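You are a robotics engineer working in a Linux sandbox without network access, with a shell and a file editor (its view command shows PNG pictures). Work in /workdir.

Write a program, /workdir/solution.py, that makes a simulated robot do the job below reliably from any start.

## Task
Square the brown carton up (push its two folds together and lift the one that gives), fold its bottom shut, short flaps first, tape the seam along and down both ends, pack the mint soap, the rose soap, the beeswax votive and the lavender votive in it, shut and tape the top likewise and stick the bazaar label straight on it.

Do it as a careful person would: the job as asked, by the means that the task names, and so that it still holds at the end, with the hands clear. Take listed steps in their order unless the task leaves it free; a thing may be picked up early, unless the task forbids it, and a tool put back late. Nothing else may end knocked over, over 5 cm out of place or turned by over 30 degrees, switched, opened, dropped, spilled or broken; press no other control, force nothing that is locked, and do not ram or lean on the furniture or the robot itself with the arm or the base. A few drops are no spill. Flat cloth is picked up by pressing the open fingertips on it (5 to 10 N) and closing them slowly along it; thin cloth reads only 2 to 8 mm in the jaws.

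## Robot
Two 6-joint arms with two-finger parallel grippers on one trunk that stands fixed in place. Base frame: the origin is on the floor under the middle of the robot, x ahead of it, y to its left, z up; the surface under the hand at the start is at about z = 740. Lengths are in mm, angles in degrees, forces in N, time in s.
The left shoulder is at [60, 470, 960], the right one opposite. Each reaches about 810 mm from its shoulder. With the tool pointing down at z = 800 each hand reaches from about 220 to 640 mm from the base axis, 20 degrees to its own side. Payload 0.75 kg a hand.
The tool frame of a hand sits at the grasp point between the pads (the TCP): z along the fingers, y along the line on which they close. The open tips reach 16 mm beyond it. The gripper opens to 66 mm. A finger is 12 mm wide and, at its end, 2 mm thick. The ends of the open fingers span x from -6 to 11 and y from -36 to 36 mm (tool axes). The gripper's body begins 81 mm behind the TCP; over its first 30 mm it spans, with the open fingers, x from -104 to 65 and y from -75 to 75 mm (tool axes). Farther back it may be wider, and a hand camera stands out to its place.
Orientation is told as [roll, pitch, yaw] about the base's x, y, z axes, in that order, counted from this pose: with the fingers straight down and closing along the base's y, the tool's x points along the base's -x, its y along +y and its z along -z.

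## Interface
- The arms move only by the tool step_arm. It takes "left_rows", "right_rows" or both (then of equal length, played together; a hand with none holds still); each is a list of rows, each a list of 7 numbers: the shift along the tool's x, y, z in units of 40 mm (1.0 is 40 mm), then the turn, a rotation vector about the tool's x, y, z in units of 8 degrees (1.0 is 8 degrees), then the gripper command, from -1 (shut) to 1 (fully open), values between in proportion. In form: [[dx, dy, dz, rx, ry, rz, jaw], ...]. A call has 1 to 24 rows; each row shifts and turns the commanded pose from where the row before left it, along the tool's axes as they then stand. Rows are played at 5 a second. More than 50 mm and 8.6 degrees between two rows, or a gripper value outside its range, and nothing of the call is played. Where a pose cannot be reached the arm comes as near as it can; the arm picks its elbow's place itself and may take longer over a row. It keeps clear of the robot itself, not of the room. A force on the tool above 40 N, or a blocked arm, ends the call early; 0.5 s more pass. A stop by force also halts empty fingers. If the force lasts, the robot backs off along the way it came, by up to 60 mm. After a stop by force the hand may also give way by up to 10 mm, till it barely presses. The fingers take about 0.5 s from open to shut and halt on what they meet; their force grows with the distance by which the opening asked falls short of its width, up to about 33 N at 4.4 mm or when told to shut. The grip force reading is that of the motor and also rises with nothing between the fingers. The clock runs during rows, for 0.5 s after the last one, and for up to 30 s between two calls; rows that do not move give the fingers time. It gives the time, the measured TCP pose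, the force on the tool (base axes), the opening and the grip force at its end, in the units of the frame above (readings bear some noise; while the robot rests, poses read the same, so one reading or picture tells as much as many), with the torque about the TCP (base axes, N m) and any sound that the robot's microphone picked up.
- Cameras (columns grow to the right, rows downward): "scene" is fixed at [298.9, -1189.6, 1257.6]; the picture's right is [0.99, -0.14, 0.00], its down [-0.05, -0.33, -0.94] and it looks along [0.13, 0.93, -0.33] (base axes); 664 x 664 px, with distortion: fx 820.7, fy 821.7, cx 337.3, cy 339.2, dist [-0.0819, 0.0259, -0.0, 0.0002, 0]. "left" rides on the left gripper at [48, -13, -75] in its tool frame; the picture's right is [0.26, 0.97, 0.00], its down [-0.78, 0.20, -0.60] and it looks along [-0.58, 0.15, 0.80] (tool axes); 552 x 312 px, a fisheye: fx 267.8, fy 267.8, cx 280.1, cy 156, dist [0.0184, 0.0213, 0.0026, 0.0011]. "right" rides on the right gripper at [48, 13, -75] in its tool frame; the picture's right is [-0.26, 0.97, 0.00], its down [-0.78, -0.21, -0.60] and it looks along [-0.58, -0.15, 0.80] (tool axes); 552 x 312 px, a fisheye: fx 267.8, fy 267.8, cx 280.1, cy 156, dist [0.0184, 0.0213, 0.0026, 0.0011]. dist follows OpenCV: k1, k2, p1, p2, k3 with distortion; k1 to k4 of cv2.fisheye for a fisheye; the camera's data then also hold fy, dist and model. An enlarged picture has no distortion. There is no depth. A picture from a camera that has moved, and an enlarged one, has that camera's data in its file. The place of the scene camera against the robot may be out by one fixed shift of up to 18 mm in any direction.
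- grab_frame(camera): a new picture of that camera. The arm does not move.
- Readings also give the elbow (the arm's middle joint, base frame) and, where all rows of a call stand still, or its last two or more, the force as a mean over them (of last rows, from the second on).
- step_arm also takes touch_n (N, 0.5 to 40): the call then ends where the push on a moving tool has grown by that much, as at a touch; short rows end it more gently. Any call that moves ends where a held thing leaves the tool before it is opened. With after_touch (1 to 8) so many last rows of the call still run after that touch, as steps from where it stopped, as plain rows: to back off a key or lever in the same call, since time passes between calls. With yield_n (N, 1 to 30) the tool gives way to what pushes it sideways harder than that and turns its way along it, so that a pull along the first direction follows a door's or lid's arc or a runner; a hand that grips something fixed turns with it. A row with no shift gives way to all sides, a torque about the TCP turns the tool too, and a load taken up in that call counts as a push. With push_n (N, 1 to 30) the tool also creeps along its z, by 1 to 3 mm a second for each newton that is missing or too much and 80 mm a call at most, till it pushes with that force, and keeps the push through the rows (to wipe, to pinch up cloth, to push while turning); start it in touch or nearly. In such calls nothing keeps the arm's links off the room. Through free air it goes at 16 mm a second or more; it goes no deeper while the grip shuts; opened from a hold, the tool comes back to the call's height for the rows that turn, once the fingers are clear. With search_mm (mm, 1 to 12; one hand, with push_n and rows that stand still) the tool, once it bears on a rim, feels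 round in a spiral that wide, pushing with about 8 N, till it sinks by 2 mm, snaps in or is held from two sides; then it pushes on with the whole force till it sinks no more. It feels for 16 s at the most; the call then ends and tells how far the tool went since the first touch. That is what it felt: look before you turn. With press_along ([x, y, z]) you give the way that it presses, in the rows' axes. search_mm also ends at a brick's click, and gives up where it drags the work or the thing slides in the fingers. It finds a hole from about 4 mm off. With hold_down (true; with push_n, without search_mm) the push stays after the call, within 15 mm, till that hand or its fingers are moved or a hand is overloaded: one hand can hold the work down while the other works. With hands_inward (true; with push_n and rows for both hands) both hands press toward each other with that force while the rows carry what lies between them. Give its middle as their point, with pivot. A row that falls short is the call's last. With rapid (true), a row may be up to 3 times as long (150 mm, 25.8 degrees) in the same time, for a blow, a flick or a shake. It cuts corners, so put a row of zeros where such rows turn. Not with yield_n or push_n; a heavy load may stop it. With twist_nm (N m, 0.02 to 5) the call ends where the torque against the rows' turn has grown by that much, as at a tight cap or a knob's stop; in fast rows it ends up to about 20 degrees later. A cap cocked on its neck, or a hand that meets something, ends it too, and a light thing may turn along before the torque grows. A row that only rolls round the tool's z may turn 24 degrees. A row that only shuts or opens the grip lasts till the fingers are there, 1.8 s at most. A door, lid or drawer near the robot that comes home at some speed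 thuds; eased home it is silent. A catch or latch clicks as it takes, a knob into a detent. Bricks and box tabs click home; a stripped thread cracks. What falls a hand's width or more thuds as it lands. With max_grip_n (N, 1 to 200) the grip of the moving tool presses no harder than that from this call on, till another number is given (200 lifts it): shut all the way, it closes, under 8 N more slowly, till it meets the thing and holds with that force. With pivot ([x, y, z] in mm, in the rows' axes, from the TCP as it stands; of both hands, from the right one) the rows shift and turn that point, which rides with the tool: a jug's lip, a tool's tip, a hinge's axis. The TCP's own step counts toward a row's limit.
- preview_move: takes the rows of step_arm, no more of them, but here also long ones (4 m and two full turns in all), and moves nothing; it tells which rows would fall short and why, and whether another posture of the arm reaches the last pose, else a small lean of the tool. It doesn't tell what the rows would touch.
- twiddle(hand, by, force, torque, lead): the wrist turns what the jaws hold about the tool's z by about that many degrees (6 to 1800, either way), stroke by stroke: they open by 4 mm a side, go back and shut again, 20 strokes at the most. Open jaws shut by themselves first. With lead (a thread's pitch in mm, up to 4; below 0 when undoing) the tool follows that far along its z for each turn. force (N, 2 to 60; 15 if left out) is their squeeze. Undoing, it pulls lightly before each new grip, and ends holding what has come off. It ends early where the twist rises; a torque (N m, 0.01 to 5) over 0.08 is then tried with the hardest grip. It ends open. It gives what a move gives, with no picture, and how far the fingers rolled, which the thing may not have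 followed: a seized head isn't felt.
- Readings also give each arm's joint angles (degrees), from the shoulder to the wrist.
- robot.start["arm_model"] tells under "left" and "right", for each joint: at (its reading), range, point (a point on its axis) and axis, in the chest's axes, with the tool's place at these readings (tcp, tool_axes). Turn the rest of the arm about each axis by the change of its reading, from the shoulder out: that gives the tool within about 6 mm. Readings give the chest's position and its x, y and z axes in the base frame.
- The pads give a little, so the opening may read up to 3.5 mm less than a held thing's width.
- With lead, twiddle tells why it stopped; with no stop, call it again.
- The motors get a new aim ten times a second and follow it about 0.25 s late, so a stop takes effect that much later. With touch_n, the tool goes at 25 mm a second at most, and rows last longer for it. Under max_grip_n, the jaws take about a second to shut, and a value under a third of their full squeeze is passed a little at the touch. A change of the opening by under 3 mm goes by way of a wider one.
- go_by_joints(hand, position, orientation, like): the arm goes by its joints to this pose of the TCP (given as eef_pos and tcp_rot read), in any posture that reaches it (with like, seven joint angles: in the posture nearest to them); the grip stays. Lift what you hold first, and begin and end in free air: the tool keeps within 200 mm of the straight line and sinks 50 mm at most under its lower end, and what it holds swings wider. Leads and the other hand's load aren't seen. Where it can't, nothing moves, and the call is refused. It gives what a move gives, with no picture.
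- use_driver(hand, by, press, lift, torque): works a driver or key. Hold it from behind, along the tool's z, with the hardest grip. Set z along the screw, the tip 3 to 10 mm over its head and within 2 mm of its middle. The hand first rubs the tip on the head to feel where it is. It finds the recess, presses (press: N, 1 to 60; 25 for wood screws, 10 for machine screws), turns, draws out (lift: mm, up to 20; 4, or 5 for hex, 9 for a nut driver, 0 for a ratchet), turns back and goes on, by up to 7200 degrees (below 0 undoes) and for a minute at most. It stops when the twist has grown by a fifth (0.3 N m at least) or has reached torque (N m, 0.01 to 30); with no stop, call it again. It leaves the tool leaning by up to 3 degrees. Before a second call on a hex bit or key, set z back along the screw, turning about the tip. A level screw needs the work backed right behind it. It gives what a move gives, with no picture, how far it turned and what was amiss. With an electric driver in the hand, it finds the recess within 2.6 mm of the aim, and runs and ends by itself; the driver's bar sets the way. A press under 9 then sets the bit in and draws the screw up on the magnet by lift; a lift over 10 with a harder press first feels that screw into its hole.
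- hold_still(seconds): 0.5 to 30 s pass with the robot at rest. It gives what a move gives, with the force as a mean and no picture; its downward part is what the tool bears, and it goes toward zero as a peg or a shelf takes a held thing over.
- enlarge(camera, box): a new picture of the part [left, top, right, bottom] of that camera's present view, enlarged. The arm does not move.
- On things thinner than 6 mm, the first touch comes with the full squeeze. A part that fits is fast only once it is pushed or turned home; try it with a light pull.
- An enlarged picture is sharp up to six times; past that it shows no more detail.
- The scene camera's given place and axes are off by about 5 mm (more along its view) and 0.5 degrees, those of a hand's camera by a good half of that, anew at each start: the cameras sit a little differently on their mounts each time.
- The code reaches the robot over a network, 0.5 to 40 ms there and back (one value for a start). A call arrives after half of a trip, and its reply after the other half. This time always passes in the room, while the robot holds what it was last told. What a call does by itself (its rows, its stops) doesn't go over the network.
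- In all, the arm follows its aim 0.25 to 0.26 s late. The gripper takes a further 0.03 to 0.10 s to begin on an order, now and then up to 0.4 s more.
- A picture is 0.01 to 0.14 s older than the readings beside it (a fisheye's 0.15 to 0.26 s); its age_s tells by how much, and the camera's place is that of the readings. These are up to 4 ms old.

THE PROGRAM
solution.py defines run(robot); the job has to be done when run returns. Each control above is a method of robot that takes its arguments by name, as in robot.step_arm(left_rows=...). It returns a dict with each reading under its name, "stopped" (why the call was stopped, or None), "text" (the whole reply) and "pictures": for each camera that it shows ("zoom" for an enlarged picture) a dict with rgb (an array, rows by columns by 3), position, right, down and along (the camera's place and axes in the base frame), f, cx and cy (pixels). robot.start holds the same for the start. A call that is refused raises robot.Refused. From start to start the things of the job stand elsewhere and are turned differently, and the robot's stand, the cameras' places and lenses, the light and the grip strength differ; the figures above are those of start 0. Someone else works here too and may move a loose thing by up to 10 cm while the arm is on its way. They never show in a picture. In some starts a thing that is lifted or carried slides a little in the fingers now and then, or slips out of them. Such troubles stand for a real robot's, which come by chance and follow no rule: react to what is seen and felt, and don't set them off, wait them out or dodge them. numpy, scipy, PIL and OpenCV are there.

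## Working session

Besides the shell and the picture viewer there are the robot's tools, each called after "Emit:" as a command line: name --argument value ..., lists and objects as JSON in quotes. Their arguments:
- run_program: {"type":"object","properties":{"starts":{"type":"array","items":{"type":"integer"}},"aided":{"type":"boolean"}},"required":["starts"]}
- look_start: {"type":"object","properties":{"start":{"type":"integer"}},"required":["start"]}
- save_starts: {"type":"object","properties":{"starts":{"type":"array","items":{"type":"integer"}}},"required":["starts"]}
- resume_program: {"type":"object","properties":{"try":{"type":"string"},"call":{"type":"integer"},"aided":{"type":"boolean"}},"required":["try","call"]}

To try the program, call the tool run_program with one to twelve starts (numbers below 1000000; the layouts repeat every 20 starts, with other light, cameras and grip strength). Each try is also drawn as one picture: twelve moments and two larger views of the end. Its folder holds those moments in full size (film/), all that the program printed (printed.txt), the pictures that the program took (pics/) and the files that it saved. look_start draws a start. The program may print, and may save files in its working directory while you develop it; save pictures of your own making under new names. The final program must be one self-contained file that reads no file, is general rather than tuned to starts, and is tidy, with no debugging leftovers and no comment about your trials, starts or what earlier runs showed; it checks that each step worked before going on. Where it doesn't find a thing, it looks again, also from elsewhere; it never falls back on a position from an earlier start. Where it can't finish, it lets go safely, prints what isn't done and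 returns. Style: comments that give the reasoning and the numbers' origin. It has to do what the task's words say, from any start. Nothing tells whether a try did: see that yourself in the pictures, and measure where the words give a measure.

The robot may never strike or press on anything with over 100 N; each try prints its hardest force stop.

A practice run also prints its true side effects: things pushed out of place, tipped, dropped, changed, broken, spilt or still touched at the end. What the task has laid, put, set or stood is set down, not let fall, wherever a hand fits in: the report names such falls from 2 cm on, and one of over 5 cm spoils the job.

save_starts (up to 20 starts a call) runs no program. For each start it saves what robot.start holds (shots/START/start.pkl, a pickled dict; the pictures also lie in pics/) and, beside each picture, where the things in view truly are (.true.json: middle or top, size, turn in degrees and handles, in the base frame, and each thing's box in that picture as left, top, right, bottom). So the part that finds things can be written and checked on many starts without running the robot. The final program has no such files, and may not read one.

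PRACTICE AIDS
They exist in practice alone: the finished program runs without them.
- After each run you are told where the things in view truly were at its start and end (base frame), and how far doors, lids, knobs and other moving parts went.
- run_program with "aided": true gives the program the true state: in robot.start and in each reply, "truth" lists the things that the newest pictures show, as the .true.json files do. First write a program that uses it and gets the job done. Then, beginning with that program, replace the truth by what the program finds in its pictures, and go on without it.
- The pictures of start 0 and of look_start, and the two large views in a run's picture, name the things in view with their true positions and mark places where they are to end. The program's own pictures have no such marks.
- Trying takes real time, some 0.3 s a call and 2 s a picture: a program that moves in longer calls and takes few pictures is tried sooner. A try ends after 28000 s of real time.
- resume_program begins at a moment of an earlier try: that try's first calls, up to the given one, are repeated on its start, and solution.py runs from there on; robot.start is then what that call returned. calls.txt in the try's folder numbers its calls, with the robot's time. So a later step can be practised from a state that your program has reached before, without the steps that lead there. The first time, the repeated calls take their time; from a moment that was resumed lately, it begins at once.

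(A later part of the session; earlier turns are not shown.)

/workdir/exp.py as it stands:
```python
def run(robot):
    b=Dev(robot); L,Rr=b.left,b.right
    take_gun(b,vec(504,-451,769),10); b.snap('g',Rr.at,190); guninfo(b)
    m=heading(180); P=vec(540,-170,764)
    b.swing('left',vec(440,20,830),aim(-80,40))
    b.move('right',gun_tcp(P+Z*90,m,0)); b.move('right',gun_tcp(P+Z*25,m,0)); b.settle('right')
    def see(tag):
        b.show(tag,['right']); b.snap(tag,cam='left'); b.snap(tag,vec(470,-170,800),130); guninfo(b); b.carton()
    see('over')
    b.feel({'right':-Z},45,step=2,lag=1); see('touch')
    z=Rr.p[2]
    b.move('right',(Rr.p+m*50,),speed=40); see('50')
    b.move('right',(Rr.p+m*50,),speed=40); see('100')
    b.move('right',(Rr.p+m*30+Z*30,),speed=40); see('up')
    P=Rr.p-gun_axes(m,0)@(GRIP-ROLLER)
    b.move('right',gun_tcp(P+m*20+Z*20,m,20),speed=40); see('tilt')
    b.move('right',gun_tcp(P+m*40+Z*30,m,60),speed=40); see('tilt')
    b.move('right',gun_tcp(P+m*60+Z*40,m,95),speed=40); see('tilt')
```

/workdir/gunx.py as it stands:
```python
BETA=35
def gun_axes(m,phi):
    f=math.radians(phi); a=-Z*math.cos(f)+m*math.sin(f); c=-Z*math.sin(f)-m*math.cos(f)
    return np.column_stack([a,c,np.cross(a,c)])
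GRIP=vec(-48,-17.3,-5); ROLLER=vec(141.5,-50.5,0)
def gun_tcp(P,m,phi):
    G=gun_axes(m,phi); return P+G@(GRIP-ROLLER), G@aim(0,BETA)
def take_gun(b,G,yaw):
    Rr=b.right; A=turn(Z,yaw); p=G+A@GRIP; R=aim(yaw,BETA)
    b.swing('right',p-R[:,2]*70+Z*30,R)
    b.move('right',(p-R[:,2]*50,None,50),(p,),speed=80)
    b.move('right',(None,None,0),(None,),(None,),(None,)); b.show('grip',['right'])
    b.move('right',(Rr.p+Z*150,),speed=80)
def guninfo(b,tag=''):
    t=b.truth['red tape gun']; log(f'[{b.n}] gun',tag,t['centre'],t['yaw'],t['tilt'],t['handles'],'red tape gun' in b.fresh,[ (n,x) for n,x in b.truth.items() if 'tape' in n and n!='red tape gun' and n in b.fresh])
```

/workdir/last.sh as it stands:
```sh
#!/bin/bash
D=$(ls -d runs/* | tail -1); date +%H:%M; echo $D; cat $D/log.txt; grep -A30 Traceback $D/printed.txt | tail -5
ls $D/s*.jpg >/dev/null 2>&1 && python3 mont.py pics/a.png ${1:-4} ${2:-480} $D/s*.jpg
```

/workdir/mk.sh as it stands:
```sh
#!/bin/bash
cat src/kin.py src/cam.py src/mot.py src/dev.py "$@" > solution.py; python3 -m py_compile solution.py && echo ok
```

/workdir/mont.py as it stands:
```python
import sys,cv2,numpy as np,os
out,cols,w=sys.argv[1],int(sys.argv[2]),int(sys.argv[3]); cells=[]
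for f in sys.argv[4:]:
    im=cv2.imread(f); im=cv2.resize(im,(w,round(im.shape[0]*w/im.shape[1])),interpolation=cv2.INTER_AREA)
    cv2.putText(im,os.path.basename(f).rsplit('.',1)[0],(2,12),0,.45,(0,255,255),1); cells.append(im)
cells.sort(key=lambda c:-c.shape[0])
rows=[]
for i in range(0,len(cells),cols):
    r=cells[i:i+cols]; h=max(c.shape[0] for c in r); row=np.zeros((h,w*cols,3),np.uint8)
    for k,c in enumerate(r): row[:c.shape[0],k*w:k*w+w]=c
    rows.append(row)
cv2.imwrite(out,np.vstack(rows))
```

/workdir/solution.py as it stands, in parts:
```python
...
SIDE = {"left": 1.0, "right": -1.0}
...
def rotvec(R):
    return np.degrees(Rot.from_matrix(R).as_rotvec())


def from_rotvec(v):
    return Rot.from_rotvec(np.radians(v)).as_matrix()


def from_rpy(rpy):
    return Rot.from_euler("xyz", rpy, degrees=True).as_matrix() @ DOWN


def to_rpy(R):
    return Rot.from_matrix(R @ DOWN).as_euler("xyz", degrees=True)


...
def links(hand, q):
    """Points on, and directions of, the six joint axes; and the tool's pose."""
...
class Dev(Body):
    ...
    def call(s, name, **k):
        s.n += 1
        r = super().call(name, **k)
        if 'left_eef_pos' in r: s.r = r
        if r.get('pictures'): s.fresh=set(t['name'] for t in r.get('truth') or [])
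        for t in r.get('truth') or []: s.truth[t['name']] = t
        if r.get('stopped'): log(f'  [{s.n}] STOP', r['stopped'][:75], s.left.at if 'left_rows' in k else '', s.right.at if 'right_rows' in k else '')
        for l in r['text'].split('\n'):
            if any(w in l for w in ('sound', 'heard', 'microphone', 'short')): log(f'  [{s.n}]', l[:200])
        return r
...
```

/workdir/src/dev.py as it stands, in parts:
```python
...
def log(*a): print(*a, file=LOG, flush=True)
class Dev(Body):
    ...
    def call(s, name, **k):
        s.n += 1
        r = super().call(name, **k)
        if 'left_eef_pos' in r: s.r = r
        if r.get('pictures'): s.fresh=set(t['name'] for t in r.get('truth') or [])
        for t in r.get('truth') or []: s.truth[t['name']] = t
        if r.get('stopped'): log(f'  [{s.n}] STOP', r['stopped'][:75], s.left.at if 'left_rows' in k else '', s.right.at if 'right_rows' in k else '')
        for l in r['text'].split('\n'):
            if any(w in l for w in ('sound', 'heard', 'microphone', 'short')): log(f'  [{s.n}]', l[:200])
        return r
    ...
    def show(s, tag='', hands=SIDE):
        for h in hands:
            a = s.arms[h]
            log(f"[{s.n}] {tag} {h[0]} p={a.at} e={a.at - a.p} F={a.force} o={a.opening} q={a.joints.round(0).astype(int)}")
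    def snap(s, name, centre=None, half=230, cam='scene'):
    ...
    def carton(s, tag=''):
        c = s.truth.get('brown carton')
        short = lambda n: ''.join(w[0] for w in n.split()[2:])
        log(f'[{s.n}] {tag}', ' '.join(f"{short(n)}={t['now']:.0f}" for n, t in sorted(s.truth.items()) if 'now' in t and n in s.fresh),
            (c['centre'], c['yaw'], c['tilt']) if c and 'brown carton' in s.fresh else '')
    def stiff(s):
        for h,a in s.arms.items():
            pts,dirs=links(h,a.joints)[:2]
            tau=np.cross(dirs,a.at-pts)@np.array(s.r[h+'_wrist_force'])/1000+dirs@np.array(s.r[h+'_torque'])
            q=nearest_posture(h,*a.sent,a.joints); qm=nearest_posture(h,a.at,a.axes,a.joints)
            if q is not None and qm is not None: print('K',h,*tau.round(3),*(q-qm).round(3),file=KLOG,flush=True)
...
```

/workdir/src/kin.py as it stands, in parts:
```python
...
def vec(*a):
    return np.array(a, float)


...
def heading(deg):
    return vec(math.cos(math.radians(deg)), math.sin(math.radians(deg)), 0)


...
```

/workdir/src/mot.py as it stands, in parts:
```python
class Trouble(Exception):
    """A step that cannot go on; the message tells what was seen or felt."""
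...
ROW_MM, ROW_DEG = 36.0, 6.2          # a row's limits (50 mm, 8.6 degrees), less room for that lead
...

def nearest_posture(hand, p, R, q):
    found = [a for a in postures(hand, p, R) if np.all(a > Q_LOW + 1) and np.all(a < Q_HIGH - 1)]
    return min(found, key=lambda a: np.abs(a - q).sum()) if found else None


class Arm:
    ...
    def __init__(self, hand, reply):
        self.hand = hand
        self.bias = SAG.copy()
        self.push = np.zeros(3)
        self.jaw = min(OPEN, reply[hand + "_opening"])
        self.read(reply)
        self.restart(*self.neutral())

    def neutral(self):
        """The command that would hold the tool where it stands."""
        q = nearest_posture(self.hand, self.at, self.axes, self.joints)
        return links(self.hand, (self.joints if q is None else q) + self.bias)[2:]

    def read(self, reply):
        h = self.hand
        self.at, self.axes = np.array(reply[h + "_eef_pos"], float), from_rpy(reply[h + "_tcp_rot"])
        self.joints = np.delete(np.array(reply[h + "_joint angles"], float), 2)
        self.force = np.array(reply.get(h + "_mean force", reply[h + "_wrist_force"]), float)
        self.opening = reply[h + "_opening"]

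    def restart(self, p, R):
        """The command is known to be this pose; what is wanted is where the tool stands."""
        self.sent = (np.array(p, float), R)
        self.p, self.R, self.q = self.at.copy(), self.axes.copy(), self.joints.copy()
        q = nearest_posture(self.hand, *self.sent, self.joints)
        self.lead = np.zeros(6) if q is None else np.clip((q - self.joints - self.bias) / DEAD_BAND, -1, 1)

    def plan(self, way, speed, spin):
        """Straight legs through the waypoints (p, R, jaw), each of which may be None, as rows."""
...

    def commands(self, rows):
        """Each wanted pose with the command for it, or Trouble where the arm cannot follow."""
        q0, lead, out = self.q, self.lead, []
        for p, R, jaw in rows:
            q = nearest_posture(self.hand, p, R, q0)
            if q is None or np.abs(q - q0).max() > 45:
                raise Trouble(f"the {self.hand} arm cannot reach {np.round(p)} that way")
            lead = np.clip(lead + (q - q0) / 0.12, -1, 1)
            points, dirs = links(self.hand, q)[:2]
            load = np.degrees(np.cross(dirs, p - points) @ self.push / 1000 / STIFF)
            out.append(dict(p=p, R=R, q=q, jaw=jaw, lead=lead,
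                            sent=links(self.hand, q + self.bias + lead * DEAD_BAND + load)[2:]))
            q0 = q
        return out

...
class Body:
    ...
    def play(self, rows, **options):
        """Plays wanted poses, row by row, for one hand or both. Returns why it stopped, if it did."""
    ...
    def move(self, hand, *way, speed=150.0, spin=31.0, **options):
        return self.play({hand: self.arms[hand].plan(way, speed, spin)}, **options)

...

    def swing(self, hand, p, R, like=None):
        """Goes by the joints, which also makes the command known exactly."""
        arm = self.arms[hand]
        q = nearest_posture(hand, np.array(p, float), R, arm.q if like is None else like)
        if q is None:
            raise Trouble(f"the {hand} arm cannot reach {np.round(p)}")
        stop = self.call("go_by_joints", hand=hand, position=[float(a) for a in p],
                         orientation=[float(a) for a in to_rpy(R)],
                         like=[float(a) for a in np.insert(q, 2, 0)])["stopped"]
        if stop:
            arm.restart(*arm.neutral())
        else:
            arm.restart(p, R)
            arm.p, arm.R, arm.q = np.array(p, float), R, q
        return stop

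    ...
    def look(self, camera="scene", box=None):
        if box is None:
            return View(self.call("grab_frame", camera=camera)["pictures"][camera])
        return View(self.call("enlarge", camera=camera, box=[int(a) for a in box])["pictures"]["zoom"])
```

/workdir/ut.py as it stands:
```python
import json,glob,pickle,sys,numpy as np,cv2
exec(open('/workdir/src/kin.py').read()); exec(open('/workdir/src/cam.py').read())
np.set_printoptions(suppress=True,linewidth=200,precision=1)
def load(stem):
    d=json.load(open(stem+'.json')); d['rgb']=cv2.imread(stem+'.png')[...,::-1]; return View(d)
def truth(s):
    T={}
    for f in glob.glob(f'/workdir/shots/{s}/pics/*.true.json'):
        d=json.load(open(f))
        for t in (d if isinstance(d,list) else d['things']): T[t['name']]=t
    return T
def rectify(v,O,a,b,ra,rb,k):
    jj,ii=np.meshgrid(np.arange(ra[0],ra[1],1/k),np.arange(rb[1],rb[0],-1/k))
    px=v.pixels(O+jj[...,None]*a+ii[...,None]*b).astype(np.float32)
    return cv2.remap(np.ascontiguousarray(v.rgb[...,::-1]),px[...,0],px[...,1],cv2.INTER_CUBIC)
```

View /workdir/pics/a.png

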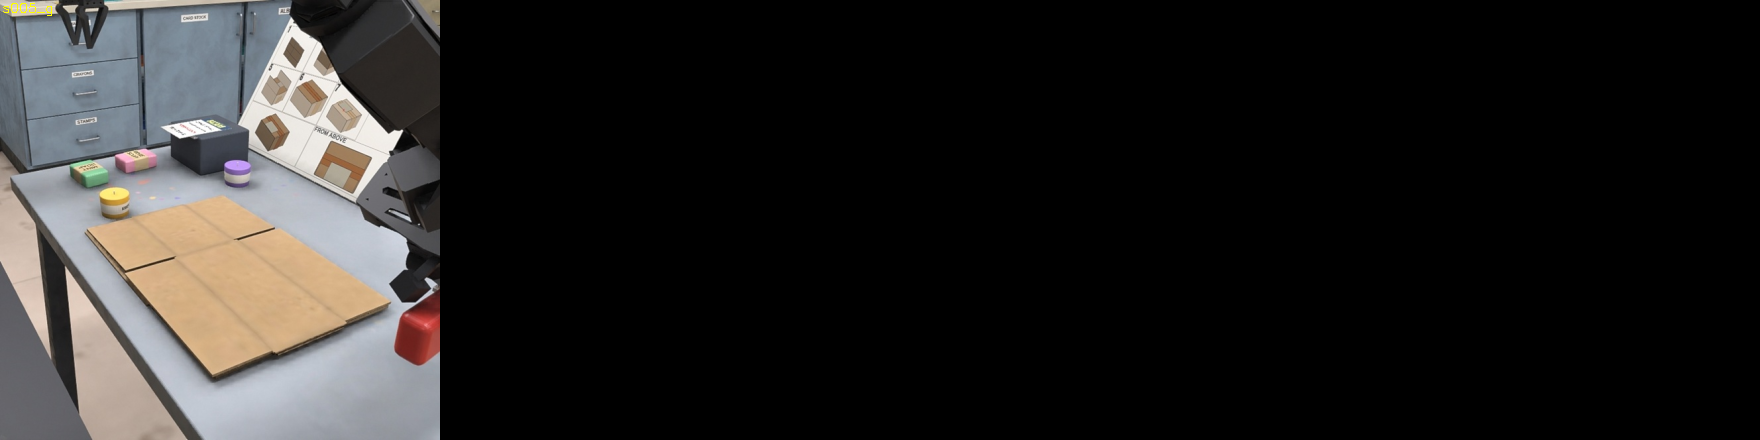

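```bash
cd /workdir && python3 - <<'E'
s=open('src/mot.py').read()
s=s.replace("""        for p, R, jaw in rows:
            q = nearest_posture(self.hand, p, R, q0)
""","""        for p, R, jaw, *known in rows:
            q = known[0] if known else nearest_posture(self.hand, p, R, q0)
""")
s=s.replace("""    def commands(self, rows):""","""    def glide(self, goal, jaw, speed, spin):
        \"\"\"Rows that turn all joints evenly to a posture, which also passes the wrist's dead point.\"\"\"
        poses = [links(self.hand, self.q + (goal - self.q) * t)[2:] for t in np.linspace(0, 1, 41)]
        cost = [max(np.linalg.norm(b[0] - a[0]) / min(ROW_MM, speed / 5),
                    np.linalg.norm(rotvec(a[1].T @ b[1])) / min(ROW_DEG, spin / 5),
                    np.abs(goal - self.q).max() / 40 / 12, 1e-6) for a, b in zip(poses, poses[1:])]
        total = np.concatenate([[0], np.cumsum(cost)])
        ts = np.interp(np.linspace(0, total[-1], math.ceil(total[-1]) + 1)[1:], total, np.linspace(0, 1, 41))
        return [(*links(self.hand, q)[2:], jaw, q) for q in (self.q + (goal - self.q) * t for t in ts)]

    def commands(self, rows):""")
s=s.replace("""    def swing(self""","""    def go(self, hand, p, R, jaw=None, like=None, speed=180.0, spin=31.0):
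        arm = self.arms[hand]
        q = nearest_posture(hand, np.array(p, float), R, arm.q if like is None else like)
        if q is None:
            raise Trouble(f"the {hand} arm cannot reach {np.round(p)}")
        return self.play({hand: arm.glide(q, arm.jaw if jaw is None else jaw, speed, spin)})

    def swing(self""")
open('src/mot.py','w').write(s)
E
cat > dry.py <<'E'
"""dry.py START: runs solution.py on a kinematic mock (no contacts) to catch reach errors."""
import sys,os,pickle,runpy,numpy as np
from ut import *
s=int(sys.argv[1]); st=pickle.load(open(f'/workdir/shots/{s}/start.pkl','rb')); st['truth']=list(truth(s).values())
st['truth'].append(dict(name='red tape gun',centre=[504,-451,769],yaw=10,tilt=0,handles=[]))
os.makedirs('/tmp/dry',exist_ok=True); os.chdir('/tmp/dry')
G=runpy.run_path('/workdir/solution.py'); G=G['run'].__globals__
class Mock:
    class Refused(Exception): pass
    def __init__(m):
        m.start=st; m.t=0; m.n=0
        m.q={h:np.delete(np.array(st[h+'_joint angles']),2) for h in SIDE}
        m.c={h:links(h,m.q[h]+G['SAG'])[2:] for h in SIDE}; m.j={h:66 for h in SIDE}
    def reply(m,**k):
        r=dict(st); r['pictures']={}; r['text']=''; r['stopped']=None; r['t']=m.t; m.n+=1
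        for h in SIDE:
            p,R=links(h,m.q[h])[2:]
            r[h+'_eef_pos']=p; r[h+'_tcp_rot']=to_rpy(R); r[h+'_joint angles']=np.insert(m.q[h],2,0); r[h+'_opening']=m.j[h]
        r.update(k); return r
    def step_arm(m,**k):
        for h in SIDE:
            for row in k.get(h+'_rows',[]):
                p,R=m.c[h]; m.c[h]=p+R@np.array(row[:3])*40,R@from_rotvec(np.array(row[3:6])*8); m.j[h]=(row[6]+1)*33
                q=G['nearest_posture'](h,*m.c[h],m.q[h])
                if q is not None: m.q[h]=q-G['SAG']
        m.t+=.5+.2*len(k.get('left_rows') or k.get('right_rows')); return m.reply()
    def go_by_joints(m,hand,position,orientation,like):
        m.c[hand]=np.array(position),from_rpy(orientation); m.q[hand]=np.delete(like,2); m.t+=3; return m.reply()
    def grab_frame(m,camera): return m.reply(pictures={camera:st['pictures'][camera]})
    def enlarge(m,camera,box): return m.reply(pictures={'zoom':st['pictures'][camera]})
    def hold_still(m,seconds): return m.reply()
def feel(self,ways,reach,*a,**k):
    self.play({h:self.arms[h].plan([(self.arms[h].p+d*reach*.5,)],100,30) for h,d in ways.items()}); return set(ways)
G['Body'].feel=feel
m=Mock(); G['run'](m); print('dry ok',m.n,'calls',round(m.t),'s')
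E
sed -i "s/b.move('right',gun_tcp(P+Z\*90,m,0));/b.move('right',(Rr.p+Z*60,)); b.go('right',*gun_tcp(P+Z*90,m,0));/" exp.py && ./mk.sh gunx.py exp.py && python3 dry.py 13 && grep " r p" /tmp/dry/log.txt | cut -c1-150
```

```text
okTraceback (most recent call last):
  File "/workdir/dry.py", line 35, in <module>
    m=Mock(); G['run'](m); print('dry ok',m.n,'calls',round(m.t),'s')
              ~~~~~~~~^^^
  File "/workdir/solution.py", line 460, in run
    b.move('right',gun_tcp(P+m*40+Z*30,m,60),speed=40); see('tilt')
    ~~~~~~^^^^^^^^^^^^^^^^^^^^^^^^^^^^^^^^^^^^^^^^^^^^
  File "/workdir/solution.py", line 295, in move
    return self.play({hand: self.arms[hand].plan(way, speed, spin)}, **options)
           ~~~~~~~~~^^^^^^^^^^^^^^^^^^^^^^^^^^^^^^^^^^^^^^^^^^^^^^^^^^^^^^^^^^^
  File "/workdir/solution.py", line 398, in play
    r = super().play(rows, **k)
  File "/workdir/solution.py", line 283, in play
    steps = {h: self.arms[h].commands(r + r[-1:] * (n - len(r))) for h, r in rows.items()}
                ~~~~~~~~~~~~~~~~~~~~~^^^^^^^^^^^^^^^^^^^^^^^^^^^
  File "/workdir/solution.py", line 228, in commands
    raise Trouble(f"the {self.hand} arm cannot reach {np.round(p)} that way")
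<run_path>.Trouble: the right arm cannot reach [ 546. -165.  899.] that way
```

```bash
cd /workdir && sed -i "s/m=heading(180); P=vec(540,-170,764)/m=heading(115); P=vec(520,-275,764)/; s/vec(440,20,830),aim(-80,40)/vec(540,10,830),aim(-100,40)/; s/vec(470,-170,800),130/vec(480,-200,790),120/" exp.py && ./mk.sh gunx.py exp.py && python3 dry.py 13 && grep " r p" /tmp/dry/log.txt | cut -c1-150
```

```text
okTraceback (most recent call last):
  File "/workdir/dry.py", line 35, in <module>
    m=Mock(); G['run'](m); print('dry ok',m.n,'calls',round(m.t),'s')
              ~~~~~~~~^^^
  File "/workdir/solution.py", line 448, in run
    b.swing('left',vec(540,10,830),aim(-100,40))
    ~~~~~~~^^^^^^^^^^^^^^^^^^^^^^^^^^^^^^^^^^^^^
  File "/workdir/solution.py", line 313, in swing
    raise Trouble(f"the {hand} arm cannot reach {np.round(p)}")
<run_path>.Trouble: the left arm cannot reach [540.  10. 830.]
```

```bash
cd /workdir && sed -i "s/vec(540,10,830),aim(-100,40)/vec(500,30,830),aim(-90,40)/" exp.py && ./mk.sh gunx.py exp.py && python3 dry.py 13 2>&1 | tail -3 && grep " r p" /tmp/dry/log.txt | cut -c1-150
```

```text
ok
  File "/workdir/solution.py", line 228, in commands
    raise Trouble(f"the {self.hand} arm cannot reach {np.round(p)} that way")
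<run_path>.Trouble: the right arm cannot reach [ 517. -258.  956.] that way
[3] grip r p=[ 461.3 -475.3  761.7] e=[ 1.6  1.1 -2.3] F=[-0.1 -0.3  1.6] o=0.0 q=[ -5  25 134 -34 -16  21]
[13] over r p=[ 540.1 -303.1  986.6] e=[ 1.5 -0.2  8.1] F=[-0.1 -0.3  1.6] o=0.0 q=[  16    5  116 -115   -8  -70]
[16] touch r p=[ 537.2 -305.5  947.7] e=[-1.4 -2.5 -8.3] F=[-0.1 -0.3  1.6] o=0.0 q=[  16    9  118  -82   -7 -103]
```

```bash
cd /workdir && sed -i "s/m=heading(115); P=vec(520,-275,764)/m=heading(180); P=vec(490,-200,764)/; s/vec(500,30,830),aim(-90,40)/vec(410,-20,820),aim(-90,40)/; s/vec(480,-200,790),120/vec(400,-200,800),130/" exp.py && ./mk.sh gunx.py exp.py && python3 dry.py 13 2>&1 | tail -3 && grep " r p" /tmp/dry/log.txt | cut -c1-150
```

```text
ok
  File "/workdir/solution.py", line 228, in commands
    raise Trouble(f"the {self.hand} arm cannot reach {np.round(p)} that way")
<run_path>.Trouble: the right arm cannot reach [ 494. -195.  847.] that way
[3] grip r p=[ 461.3 -475.3  761.7] e=[ 1.6  1.1 -2.3] F=[-0.1 -0.3  1.6] o=0.0 q=[ -5  25 134 -34 -16  21]
[13] over r p=[ 524.2 -196.1  985.9] e=[ 1.  -1.1  7.4] F=[-0.1 -0.3  1.6] o=0.0 q=[  13   28   81 -121  -68  -99]
[16] touch r p=[ 523.1 -196.3  948.6] e=[-0.1 -1.3 -7.4] F=[-0.1 -0.3  1.6] o=0.0 q=[  13   30   84 -119  -66 -103]
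[19] 50 r p=[ 471.7 -194.3  959.2] e=[-1.5  0.7  3.2] F=[-0.1 -0.3  1.6] o=0.0 q=[  15   21   98 -116  -62 -108]
[22] 100 r p=[ 421.6 -194.5  958.8] e=[-1.6  0.5  2.8] F=[-0.1 -0.3  1.6] o=0.0 q=[  17   13  110 -114  -59 -112]
[25] up r p=[ 389.6 -195.1  987.9] e=[-3.6 -0.1  1.9] F=[-0.1 -0.3  1.6] o=0.0 q=[  19    6  114 -115  -59 -107]
[28] tilt r p=[ 437.6 -195.8  980.1] e=[ 1.6 -0.8 -3.1] F=[-0.1 -0.3  1.6] o=0.0 q=[  15   21   95 -120  -75  -87]
[31] tilt r p=[ 501.5 -195.9  889.6] e=[ 0.8 -0.9 -2.9] F=[-0.1 -0.3  1.6] o=0.0 q=[  12   56   60 -114 -100  -56]
```

```bash
cd /workdir && sed -i "s/b.go('right',\*gun_tcp(P+Z\*90,m,0))/b.go('right',*gun_tcp(P+Z*90,m,0),like=vec(13,28,81,60,68,81))/; s/P+m\*60+Z\*40,m,95/P+m*60+Z*60,m,80/" exp.py && ./mk.sh gunx.py exp.py && python3 dry.py 13 2>&1 | tail -3
```

```text
ok
dry ok 36 calls 36 s
```

Emit:
run_program --starts '[13]' --aided true

```text
start 13: the program ran to its end; ended at 39 s after 40 calls; force stops 0; side effects: bazaar gun is still touched; picture: runs/020_start13/film.png
truly, at the start (base frame, mm): brown carton middle [460.0, -50.0, 742.0], turned -90.0 degrees; mint soap middle [413.0, 246.0, 753.0], turned -174.0 degrees; brown carton inside top [415.0, -50.0, 818.0], turned -90.0 degrees; rose soap middle [516.0, 263.0, 753.0], turned -86.0 degrees; beeswax votive middle [401.0, 97.0, 758.0], turned 82.0 degrees; lavender votive middle [643.0, 102.0, 758.0], turned 173.0 degrees; bazaar label middle [625.0, 220.0, 815.0], turned -90.0 degrees; brown carton front bottom flap middle [371.0, -50.0, 742.0], turned to 0.0 degrees (shut 90.0, open 0.0); brown carton left bottom flap middle [375.0, -15.0, 748.0], turned to 0.0 degrees (shut 90.0, open 0.0); brown carton back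 bottom flap middle [371.0, -200.0, 751.0], turned to 0.0 degrees (shut 90.0, open 0.0); brown carton left wall middle [460.0, -15.0, 748.0], turned to 2.0 degrees (shut 90.0, open 0.0); brown carton back wall middle [460.0, -200.0, 751.0], turned to 178.0 degrees (shut 90.0, open 0.0); brown carton right bottom flap middle [375.0, -235.0, 744.0], turned to -0.0 degrees (shut 90.0, open 0.0); label feeder middle [651.0, 220.0, 777.0], turned -90.0 degrees; brown carton right wall middle [460.0, -235.0, 744.0], turned to 2.0 degrees (shut 90.0, open 0.0); brown carton left top flap middle [545.0, -15.0, 748.0], turned to 0.0 degrees (shut 90.0, open 0.0)
truly, at the end (base frame, mm): brown carton middle [460.0, -50.0, 742.0], turned -90.0 degrees; mint soap middle [413.0, 246.0, 753.0], turned -174.0 degrees; brown carton inside top [415.0, -50.0, 818.0], turned -90.0 degrees; rose soap middle [516.0, 263.0, 753.0], turned -86.0 degrees; beeswax votive middle [401.0, 97.0, 758.0], turned 82.0 degrees; lavender votive middle [643.0, 102.0, 758.0], turned 173.0 degrees; red tape gun middle [457.0, -201.0, 853.0], turned 177.0 degrees; brown carton left bottom flap middle [375.0, -15.0, 748.0], turned to 0.0 degrees (shut 90.0, open 0.0); brown carton left wall middle [460.0, -15.0, 748.0], turned to 2.0 degrees (shut 90.0, open 0.0); brown carton front bottom flap middle [371.0, -50.0, 742.0], turned to 0.0 degrees (shut 90.0, open 0.0); brown carton back wall middle [460.0, -200.0, 751.0], turned to 178.0 degrees (shut 90.0, open 0.0); brown carton back top flap middle [549.0, -200.0, 751.0], turned to 0.0 degrees (shut 90.0, open 0.0); brown carton right wall middle [460.0, -235.0, 744.0], turned to 2.0 degrees (shut 90.0, open 0.0); brown carton left top flap middle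 [545.0, -15.0, 748.0], turned to 0.0 degrees (shut 90.0, open 0.0); brown carton right top flap middle [545.0, -235.0, 744.0], turned to -0.0 degrees (shut 90.0, open 0.0); brown carton front top flap middle [549.0, -50.0, 742.0], turned to 0.0 degrees (shut 90.0, open 0.0)
truly, parts that move: brown carton front bottom flap turns from 90 (shut) to 0 (open) degrees: 0 at the start, 0 to 0 on the way, 0 at the end; brown carton left bottom flap turns from 90 (shut) to 0 (open) degrees: 0 at the start, 0 to 0 on the way, 0 at the end; brown carton back bottom flap turns from 90 (shut) to 0 (open) degrees: 0 at the start, 0 to 0 on the way, 0 at the end; brown carton left wall turns from 90 (shut) to 0 (open) degrees: 2 at the start, 2 to 2 on the way, 2 at the end; brown carton back wall turns from 90 (shut) to 0 (open) degrees: 178 at the start, 178 to 178 on the way, 178 at the end; brown carton right bottom flap turns from 90 (shut) to 0 (open) degrees: -0 at the start, -0 to -0 on the way, -0 at the end; brown carton right wall turns from 90 (shut) to 0 (open) degrees: 2 at the start, 2 to 2 on the way, 2 at the end; brown carton left top flap turns from 90 (shut) to 0 (open) degrees: 0 at the start, 0 to 0 on the way, 0 at the end
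```

```bash
cd /workdir && ./last.sh 4 440
```

```text
18:22
runs/020_start13
[3] grip r p=[ 462.1 -475.6  764.1] e=[2.4 0.8 0.1] F=[-4.2 -0.1  5.2] o=22.5 q=[ -5  25 134 -34 -16  20]
[5] gun  [505.0, -453.0, 913.0] 10.0 2 [[416.0, -486.0, 916.0]] True []
[13] over r p=[ 523.5 -196.   977.8] e=[ 0.3 -1.  -0.7] F=[ 6.6  1.4 -8.7] o=22.0 q=[13 28 82 59 68 80]
[15] gun  [544.0, -201.0, 935.0] 91.0 93 [[527.0, -207.0, 1028.0]] True []
[15]  bbf=0 btf=0 bw=178 fbf=0 ftf=0 lbf=0 ltf=0 lw=2 ([460.0, -50.0, 742.0], -90.0, 0)
[20] feel right True [ 524.5 -196.6  973. ] lag [0.8 0.7 1.8 2.5 4.5] F [ 0.9 -0.2 -0.3]
[20] touch r p=[ 524.5 -196.6  973. ] e=[ 1.3 -1.6  4.5] F=[ 0.9 -0.2 -0.3] o=22.0 q=[13 28 83 60 67 79]
[22] gun  [546.0, -202.0, 930.0] 75.0 93 [[527.0, -207.0, 1023.0]] True []
[22]  bbf=0 btf=0 bw=178 fbf=0 ftf=0 lbf=0 ltf=0 lw=2 ([460.0, -50.0, 742.0], -90.0, 0)
[23] 50 r p=[ 474.7 -196.4  969.7] e=[ 1.5 -1.4  1.2] F=[12.2  2.6 -5.5] o=22.0 q=[15 20 97 63 63 74]
[25] gun  [496.0, -202.0, 926.0] 83.0 93 [[478.0, -207.0, 1020.0]] True []
[25]  bbf=0 bw=178 fbf=0 ftf=0 lbf=0 ltf=0 lw=2 rw=2 ([460.0, -50.0, 742.0], -90.0, 0)
[26] 100 r p=[ 425.  -196.1  970.6] e=[ 1.8 -1.1  2.1] F=[11.4  2.9 -6.6] o=22.0 q=[ 17  12 109  65  59  70]
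[28] gun  [446.0, -201.0, 928.0] 78.0 93 [[428.0, -207.0, 1021.0]] True []
[28]  bbf=0 bw=178 fbf=0 ftf=0 lbf=0 ltf=0 lw=2 rw=2 ([460.0, -50.0, 742.0], -90.0, 0)
[29] up r p=[ 393.7 -196.7 1001.8] e=[ 0.5 -1.7  3.3] F=[10.1  3.  -7.1] o=22.0 q=[ 18   4 113  64  60  75]
[31] gun  [415.0, -201.0, 959.0] 79.0 94 [[396.0, -207.0, 1052.0]] True []
[31]  bbf=0 bw=178 fbf=0 ftf=0 lbf=0 ltf=0 lw=2 rbf=-0 ([460.0, -50.0, 742.0], -90.0, 0)
[32] tilt r p=[ 436.4 -196.2 1000.9] e=[ 0.4 -1.2  5.2] F=[-9.7 -1.8 -4.7] o=22.0 q=[15 18 95 60 76 94]
[34] gun  [441.0, -201.0, 955.0] 168.0 94 [[454.0, -207.0, 1049.0]] True []
[34]  bbf=0 bw=178 fbf=0 ftf=0 lbf=0 ltf=0 lw=2 rbf=-0 ([460.0, -50.0, 742.0], -90.0, 0)
[35] tilt r p=[ 502.6 -195.3  909.3] e=[ 1.9 -0.3  4.3] F=[-15.2  -1.6  -0.8] o=22.0 q=[ 12  54  60  66 100 123]
[37] gun  [476.0, -201.0, 875.0] 176.0 94 [[545.0, -207.0, 940.0]] True []
[37]  btf=0 bw=178 fbf=0 ftf=0 lbf=0 ltf=0 lw=2 rtf=-0 ([460.0, -50.0, 742.0], -90.0, 0)
[38] tilt r p=[ 494.9 -195.1  874.4] e=[ 2.5 -0.1  5.2] F=[-14.8  -2.    0.6] o=22.0 q=[ 11  63  56  73 106 136]
[40] gun  [457.0, -201.0, 853.0] 177.0 94 [[544.0, -207.0, 890.0]] True []
[40]  btf=0 bw=178 fbf=0 lbf=0 ltf=0 lw=2 rtf=-0 rw=2 ([460.0, -50.0, 742.0], -90.0, 0)
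```

View /workdir/pics/a.png

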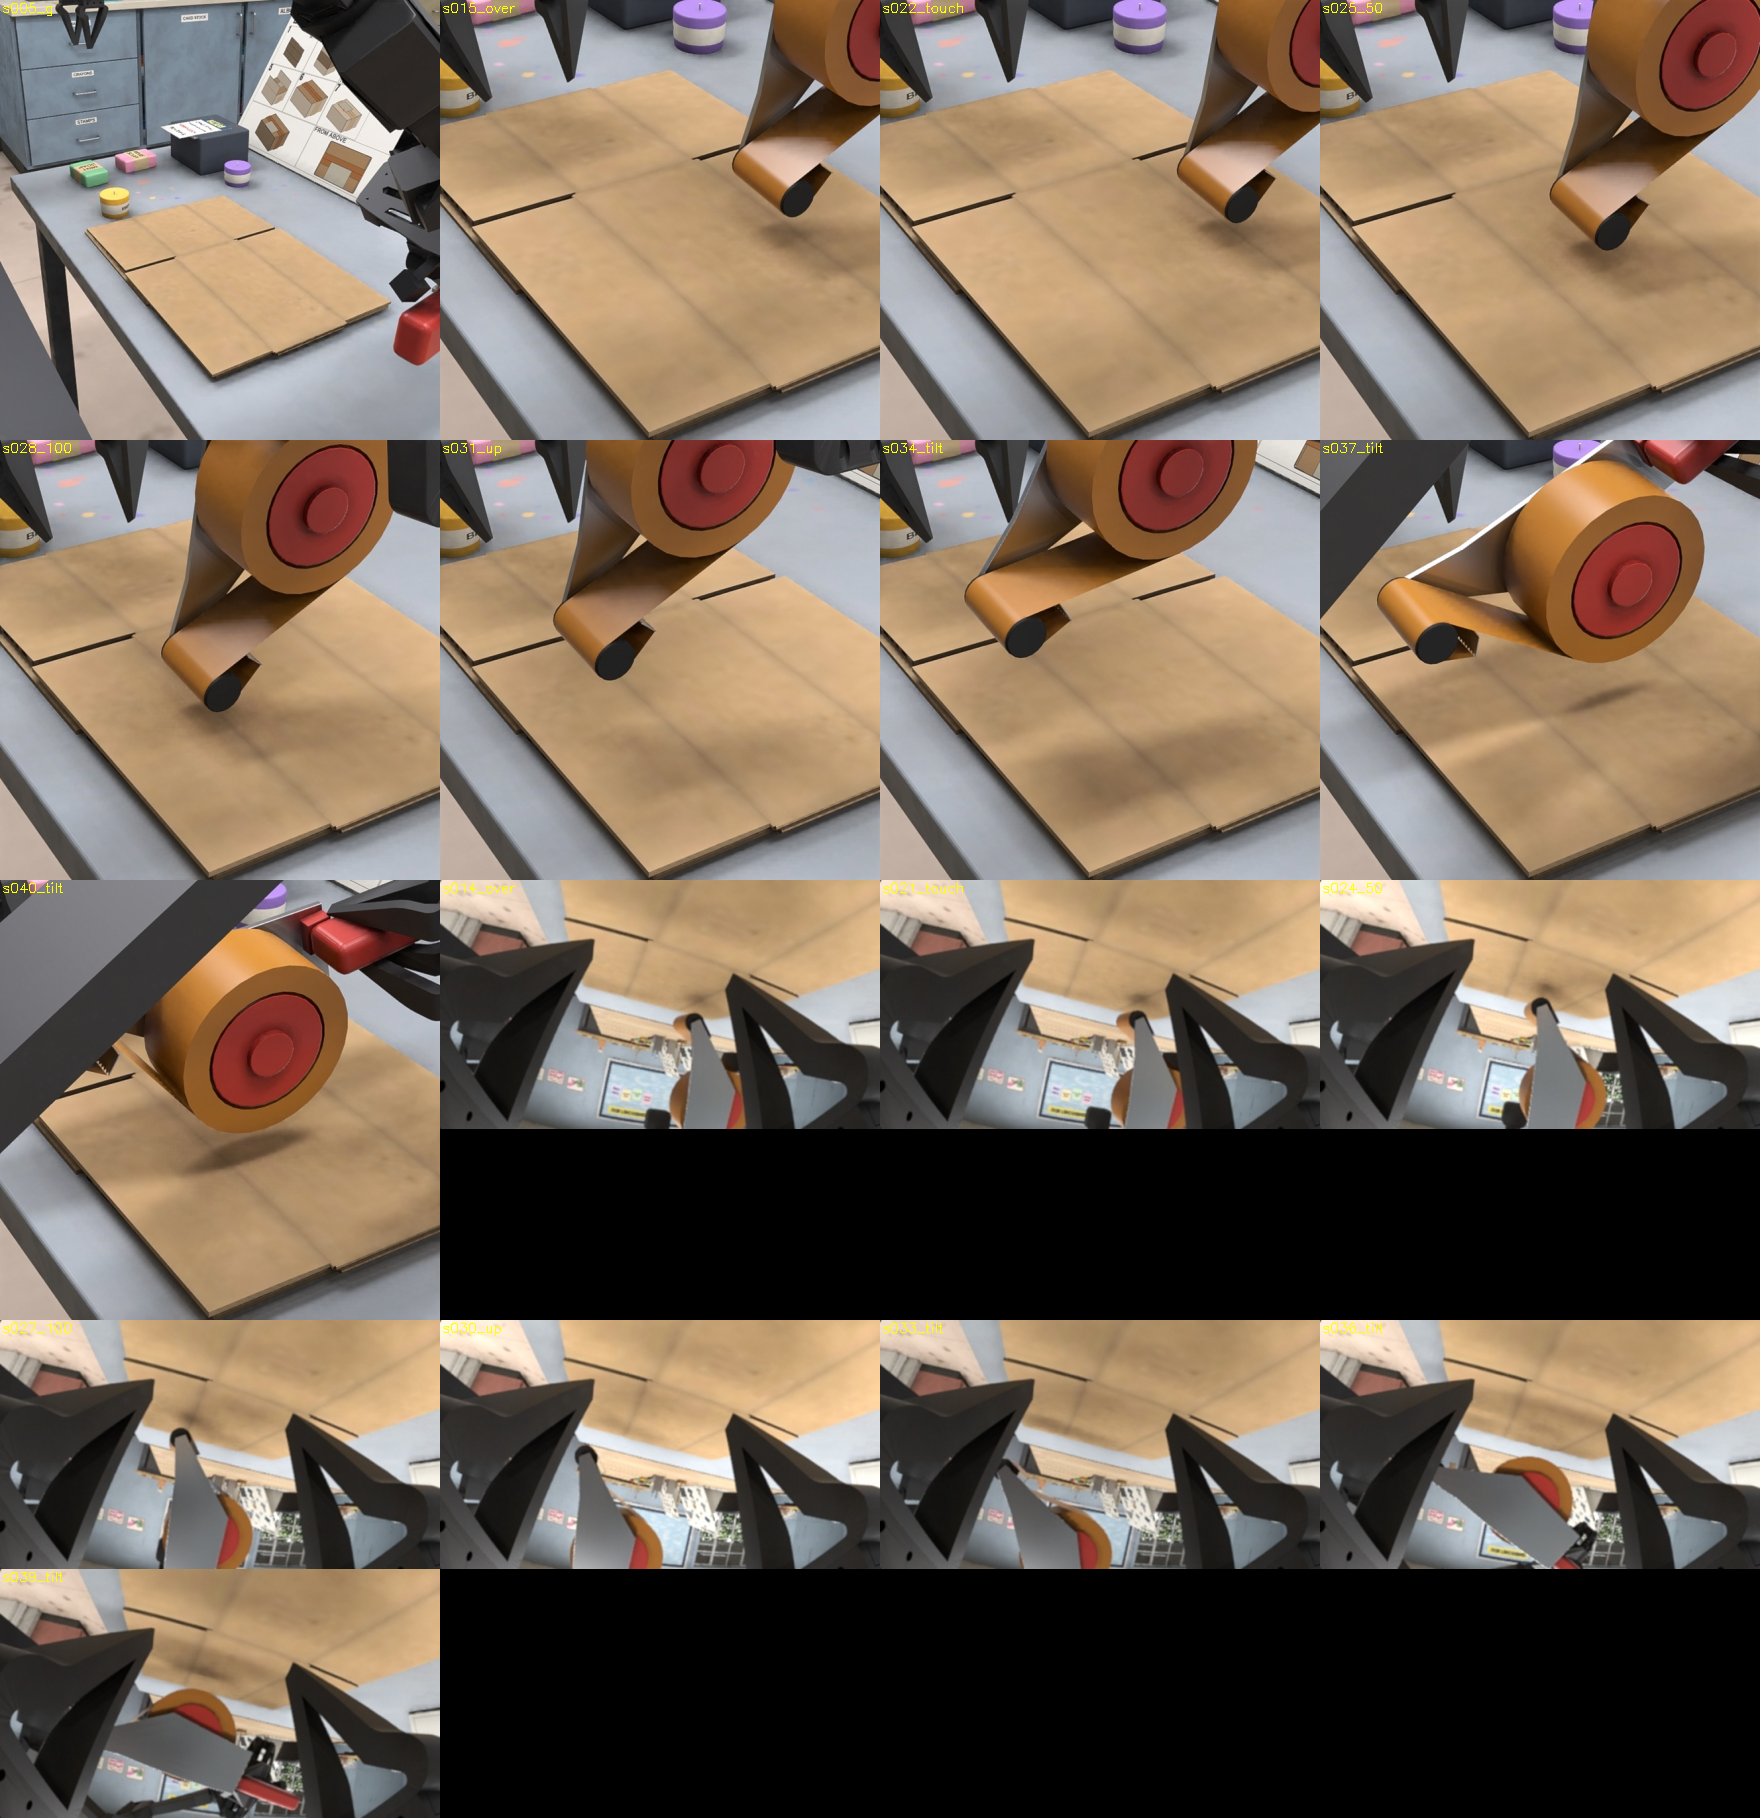

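```bash
cd /workdir && python3 - <<'E'
s=open('src/dev.py').read()
s=s.replace("""        if 'left_eef_pos' in r: s.r = r
""","""        if 'left_eef_pos' in r: s.r = r
        pickle.dump((s.n,name,k,{a:x for a,x in r.items() if a not in('pictures','arm_model')}),REC); REC.flush()
""")
s=s[:s.index("    def stiff(s)")]+"REC=open('rec.pkl','wb')\n"
open('src/dev.py','w').write(s)
E
cat >> ut.py <<'E'
def records(run):
    f=open(glob.glob(f'/workdir/runs/{run}*')[-1]+'/rec.pkl','rb')
    while True:
        try: yield pickle.load(f)
        except EOFError: return
def torques(r,h):
    q=np.delete(np.array(r[h+'_joint angles']),2); pts,dirs,p,R=links(h,q)
    return q,np.cross(dirs,p-pts)@np.array(r[h+'_wrist_force'])/1000+dirs@np.array(r[h+'_torque'])
E
cat > exp.py <<'E'
def run(robot):
    b=Dev(robot); L,Rr=b.left,b.right
    m=heading(180); P=vec(490,-200,764)
    b.scene=b.look()
    b.move('right',gun_tcp(P+Z*50,m,0)); 
    for k in range(18): b.move('right',(Rr.p-Z*2,))
    def see(tag):
        b.show(tag,['right']); b.snap(tag,vec(410,-200,790),120); guninfo(b); b.carton()
    def press(f,*way,**k):
        b.move('right',*way,speed=40,push_n=f,press_along=[float(a) for a in Rr.R.T@-Z],**k); log(b.r['text'].split('\n')[0][:300]); b.show('press',['right'])
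        Rr.restart(*Rr.neutral())
    press(4,*[(None,)]*10); see('touch')
    press(4,(Rr.p+m*50,)); see('50')
    press(4,(Rr.p+m*50,)); see('100')
    b.move('right',(Rr.p+m*30+Z*30,),speed=40); see('up')
    P=Rr.p-gun_axes(m,0)@(GRIP-ROLLER)
    b.move('right',gun_tcp(P+m*20+Z*20,m,20),speed=40); see('tilt')
    b.move('right',gun_tcp(P+m*40+Z*30,m,60),speed=40); see('tilt')
    b.move('right',gun_tcp(P+m*60+Z*60,m,80),speed=40); see('tilt')
E
./mk.sh gunx.py exp.py; sed -n 10,14p runs/020_start13/calls.txt | cut -c1-200
```

```text
ok
10 20.4 s step_arm
11 21.1 s step_arm
12 21.9 s step_arm
13 22.6 s step_arm
14 22.6 s grab_frame
```

Emit:
resume_program --try "020_start13" --call 13 --aided true

```text
start 13: the program ran to its end; ended at 53 s after 34 calls; force stops 0; side effects: bazaar gun is still touched; picture: runs/021_start13/film.png
truly, at the start (base frame, mm): brown carton middle [460.0, -50.0, 742.0], turned -90.0 degrees; mint soap middle [413.0, 246.0, 753.0], turned -174.0 degrees; brown carton inside top [415.0, -50.0, 818.0], turned -90.0 degrees; rose soap middle [516.0, 263.0, 753.0], turned -86.0 degrees; beeswax votive middle [401.0, 97.0, 758.0], turned 82.0 degrees; lavender votive middle [643.0, 102.0, 758.0], turned 173.0 degrees; bazaar label middle [625.0, 220.0, 815.0], turned -90.0 degrees; brown carton front bottom flap middle [371.0, -50.0, 742.0], turned to 0.0 degrees (shut 90.0, open 0.0); brown carton left bottom flap middle [375.0, -15.0, 748.0], turned to 0.0 degrees (shut 90.0, open 0.0); brown carton back bottom flap middle [371.0, -200.0, 751.0], turned to 0.0 degrees (shut 90.0, open 0.0); brown carton left wall middle [460.0, -15.0, 748.0], turned to 2.0 degrees (shut 90.0, open 0.0); brown carton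 back wall middle [460.0, -200.0, 751.0], turned to 178.0 degrees (shut 90.0, open 0.0); brown carton right bottom flap middle [375.0, -235.0, 744.0], turned to -0.0 degrees (shut 90.0, open 0.0); label feeder middle [651.0, 220.0, 777.0], turned -90.0 degrees; brown carton right wall middle [460.0, -235.0, 744.0], turned to 2.0 degrees (shut 90.0, open 0.0); brown carton left top flap middle [545.0, -15.0, 748.0], turned to 0.0 degrees (shut 90.0, open 0.0)
truly, at the end (base frame, mm): brown carton middle [460.0, -49.0, 746.0], turned -88.0 degrees; mint soap middle [413.0, 246.0, 753.0], turned -174.0 degrees; brown carton inside top [415.0, -53.0, 822.0], turned -88.0 degrees; rose soap middle [516.0, 263.0, 753.0], turned -86.0 degrees; beeswax votive middle [401.0, 97.0, 758.0], turned 82.0 degrees; lavender votive middle [643.0, 102.0, 758.0], turned 173.0 degrees; bazaar label middle [625.0, 220.0, 815.0], turned -90.0 degrees; brown carton left bottom flap middle [374.0, -17.0, 753.0], turned to 0.0 degrees (shut 90.0, open 0.0); brown carton left wall middle [459.0, -15.0, 753.0], turned to 2.0 degrees (shut 90.0, open 0.0); brown carton front bottom flap middle [371.0, -52.0, 746.0], turned to 0.0 degrees (shut 90.0, open 0.0); brown carton back wall middle [464.0, -199.0, 749.0], turned to 178.0 degrees (shut 90.0, open 0.0); red tape gun middle [404.0, -210.0, 826.0], turned -175.0 degrees; brown carton back top flap middle [553.0, -197.0, 749.0], turned to 0.0 degrees (shut 90.0, open 0.0); brown carton left top flap middle [544.0, -12.0, 753.0], turned to 0.0 degrees (shut 90.0, open 0.0); brown carton right wall middle [465.0, -235.0, 742.0], turned to 2.0 degrees (shut 90.0, open 0.0); brown carton right top flap middle [550.0, -232.0, 742.0], turned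 to 0.0 degrees (shut 90.0, open 0.0)
truly, parts that move: brown carton front bottom flap turns from 90 (shut) to 0 (open) degrees: 0 at the start, 0 to 0 on the way, 0 at the end; brown carton left bottom flap turns from 90 (shut) to 0 (open) degrees: 0 at the start, 0 to 0 on the way, 0 at the end; brown carton back bottom flap turns from 90 (shut) to 0 (open) degrees: 0 at the start, 0 to 0.4 on the way, 0.4 at the end; brown carton left wall turns from 90 (shut) to 0 (open) degrees: 2 at the start, 2 to 2 on the way, 2 at the end; brown carton back wall turns from 90 (shut) to 0 (open) degrees: 178 at the start, 178 to 178 on the way, 178 at the end; brown carton right bottom flap turns from 90 (shut) to 0 (open) degrees: -0 at the start, -0 to -0 on the way, -0 at the end; brown carton right wall turns from 90 (shut) to 0 (open) degrees: 2 at the start, 2 to 2 on the way, 2 at the end; brown carton left top flap turns from 90 (shut) to 0 (open) degrees: 0 at the start, 0 to 0 on the way, 0 at the end
```

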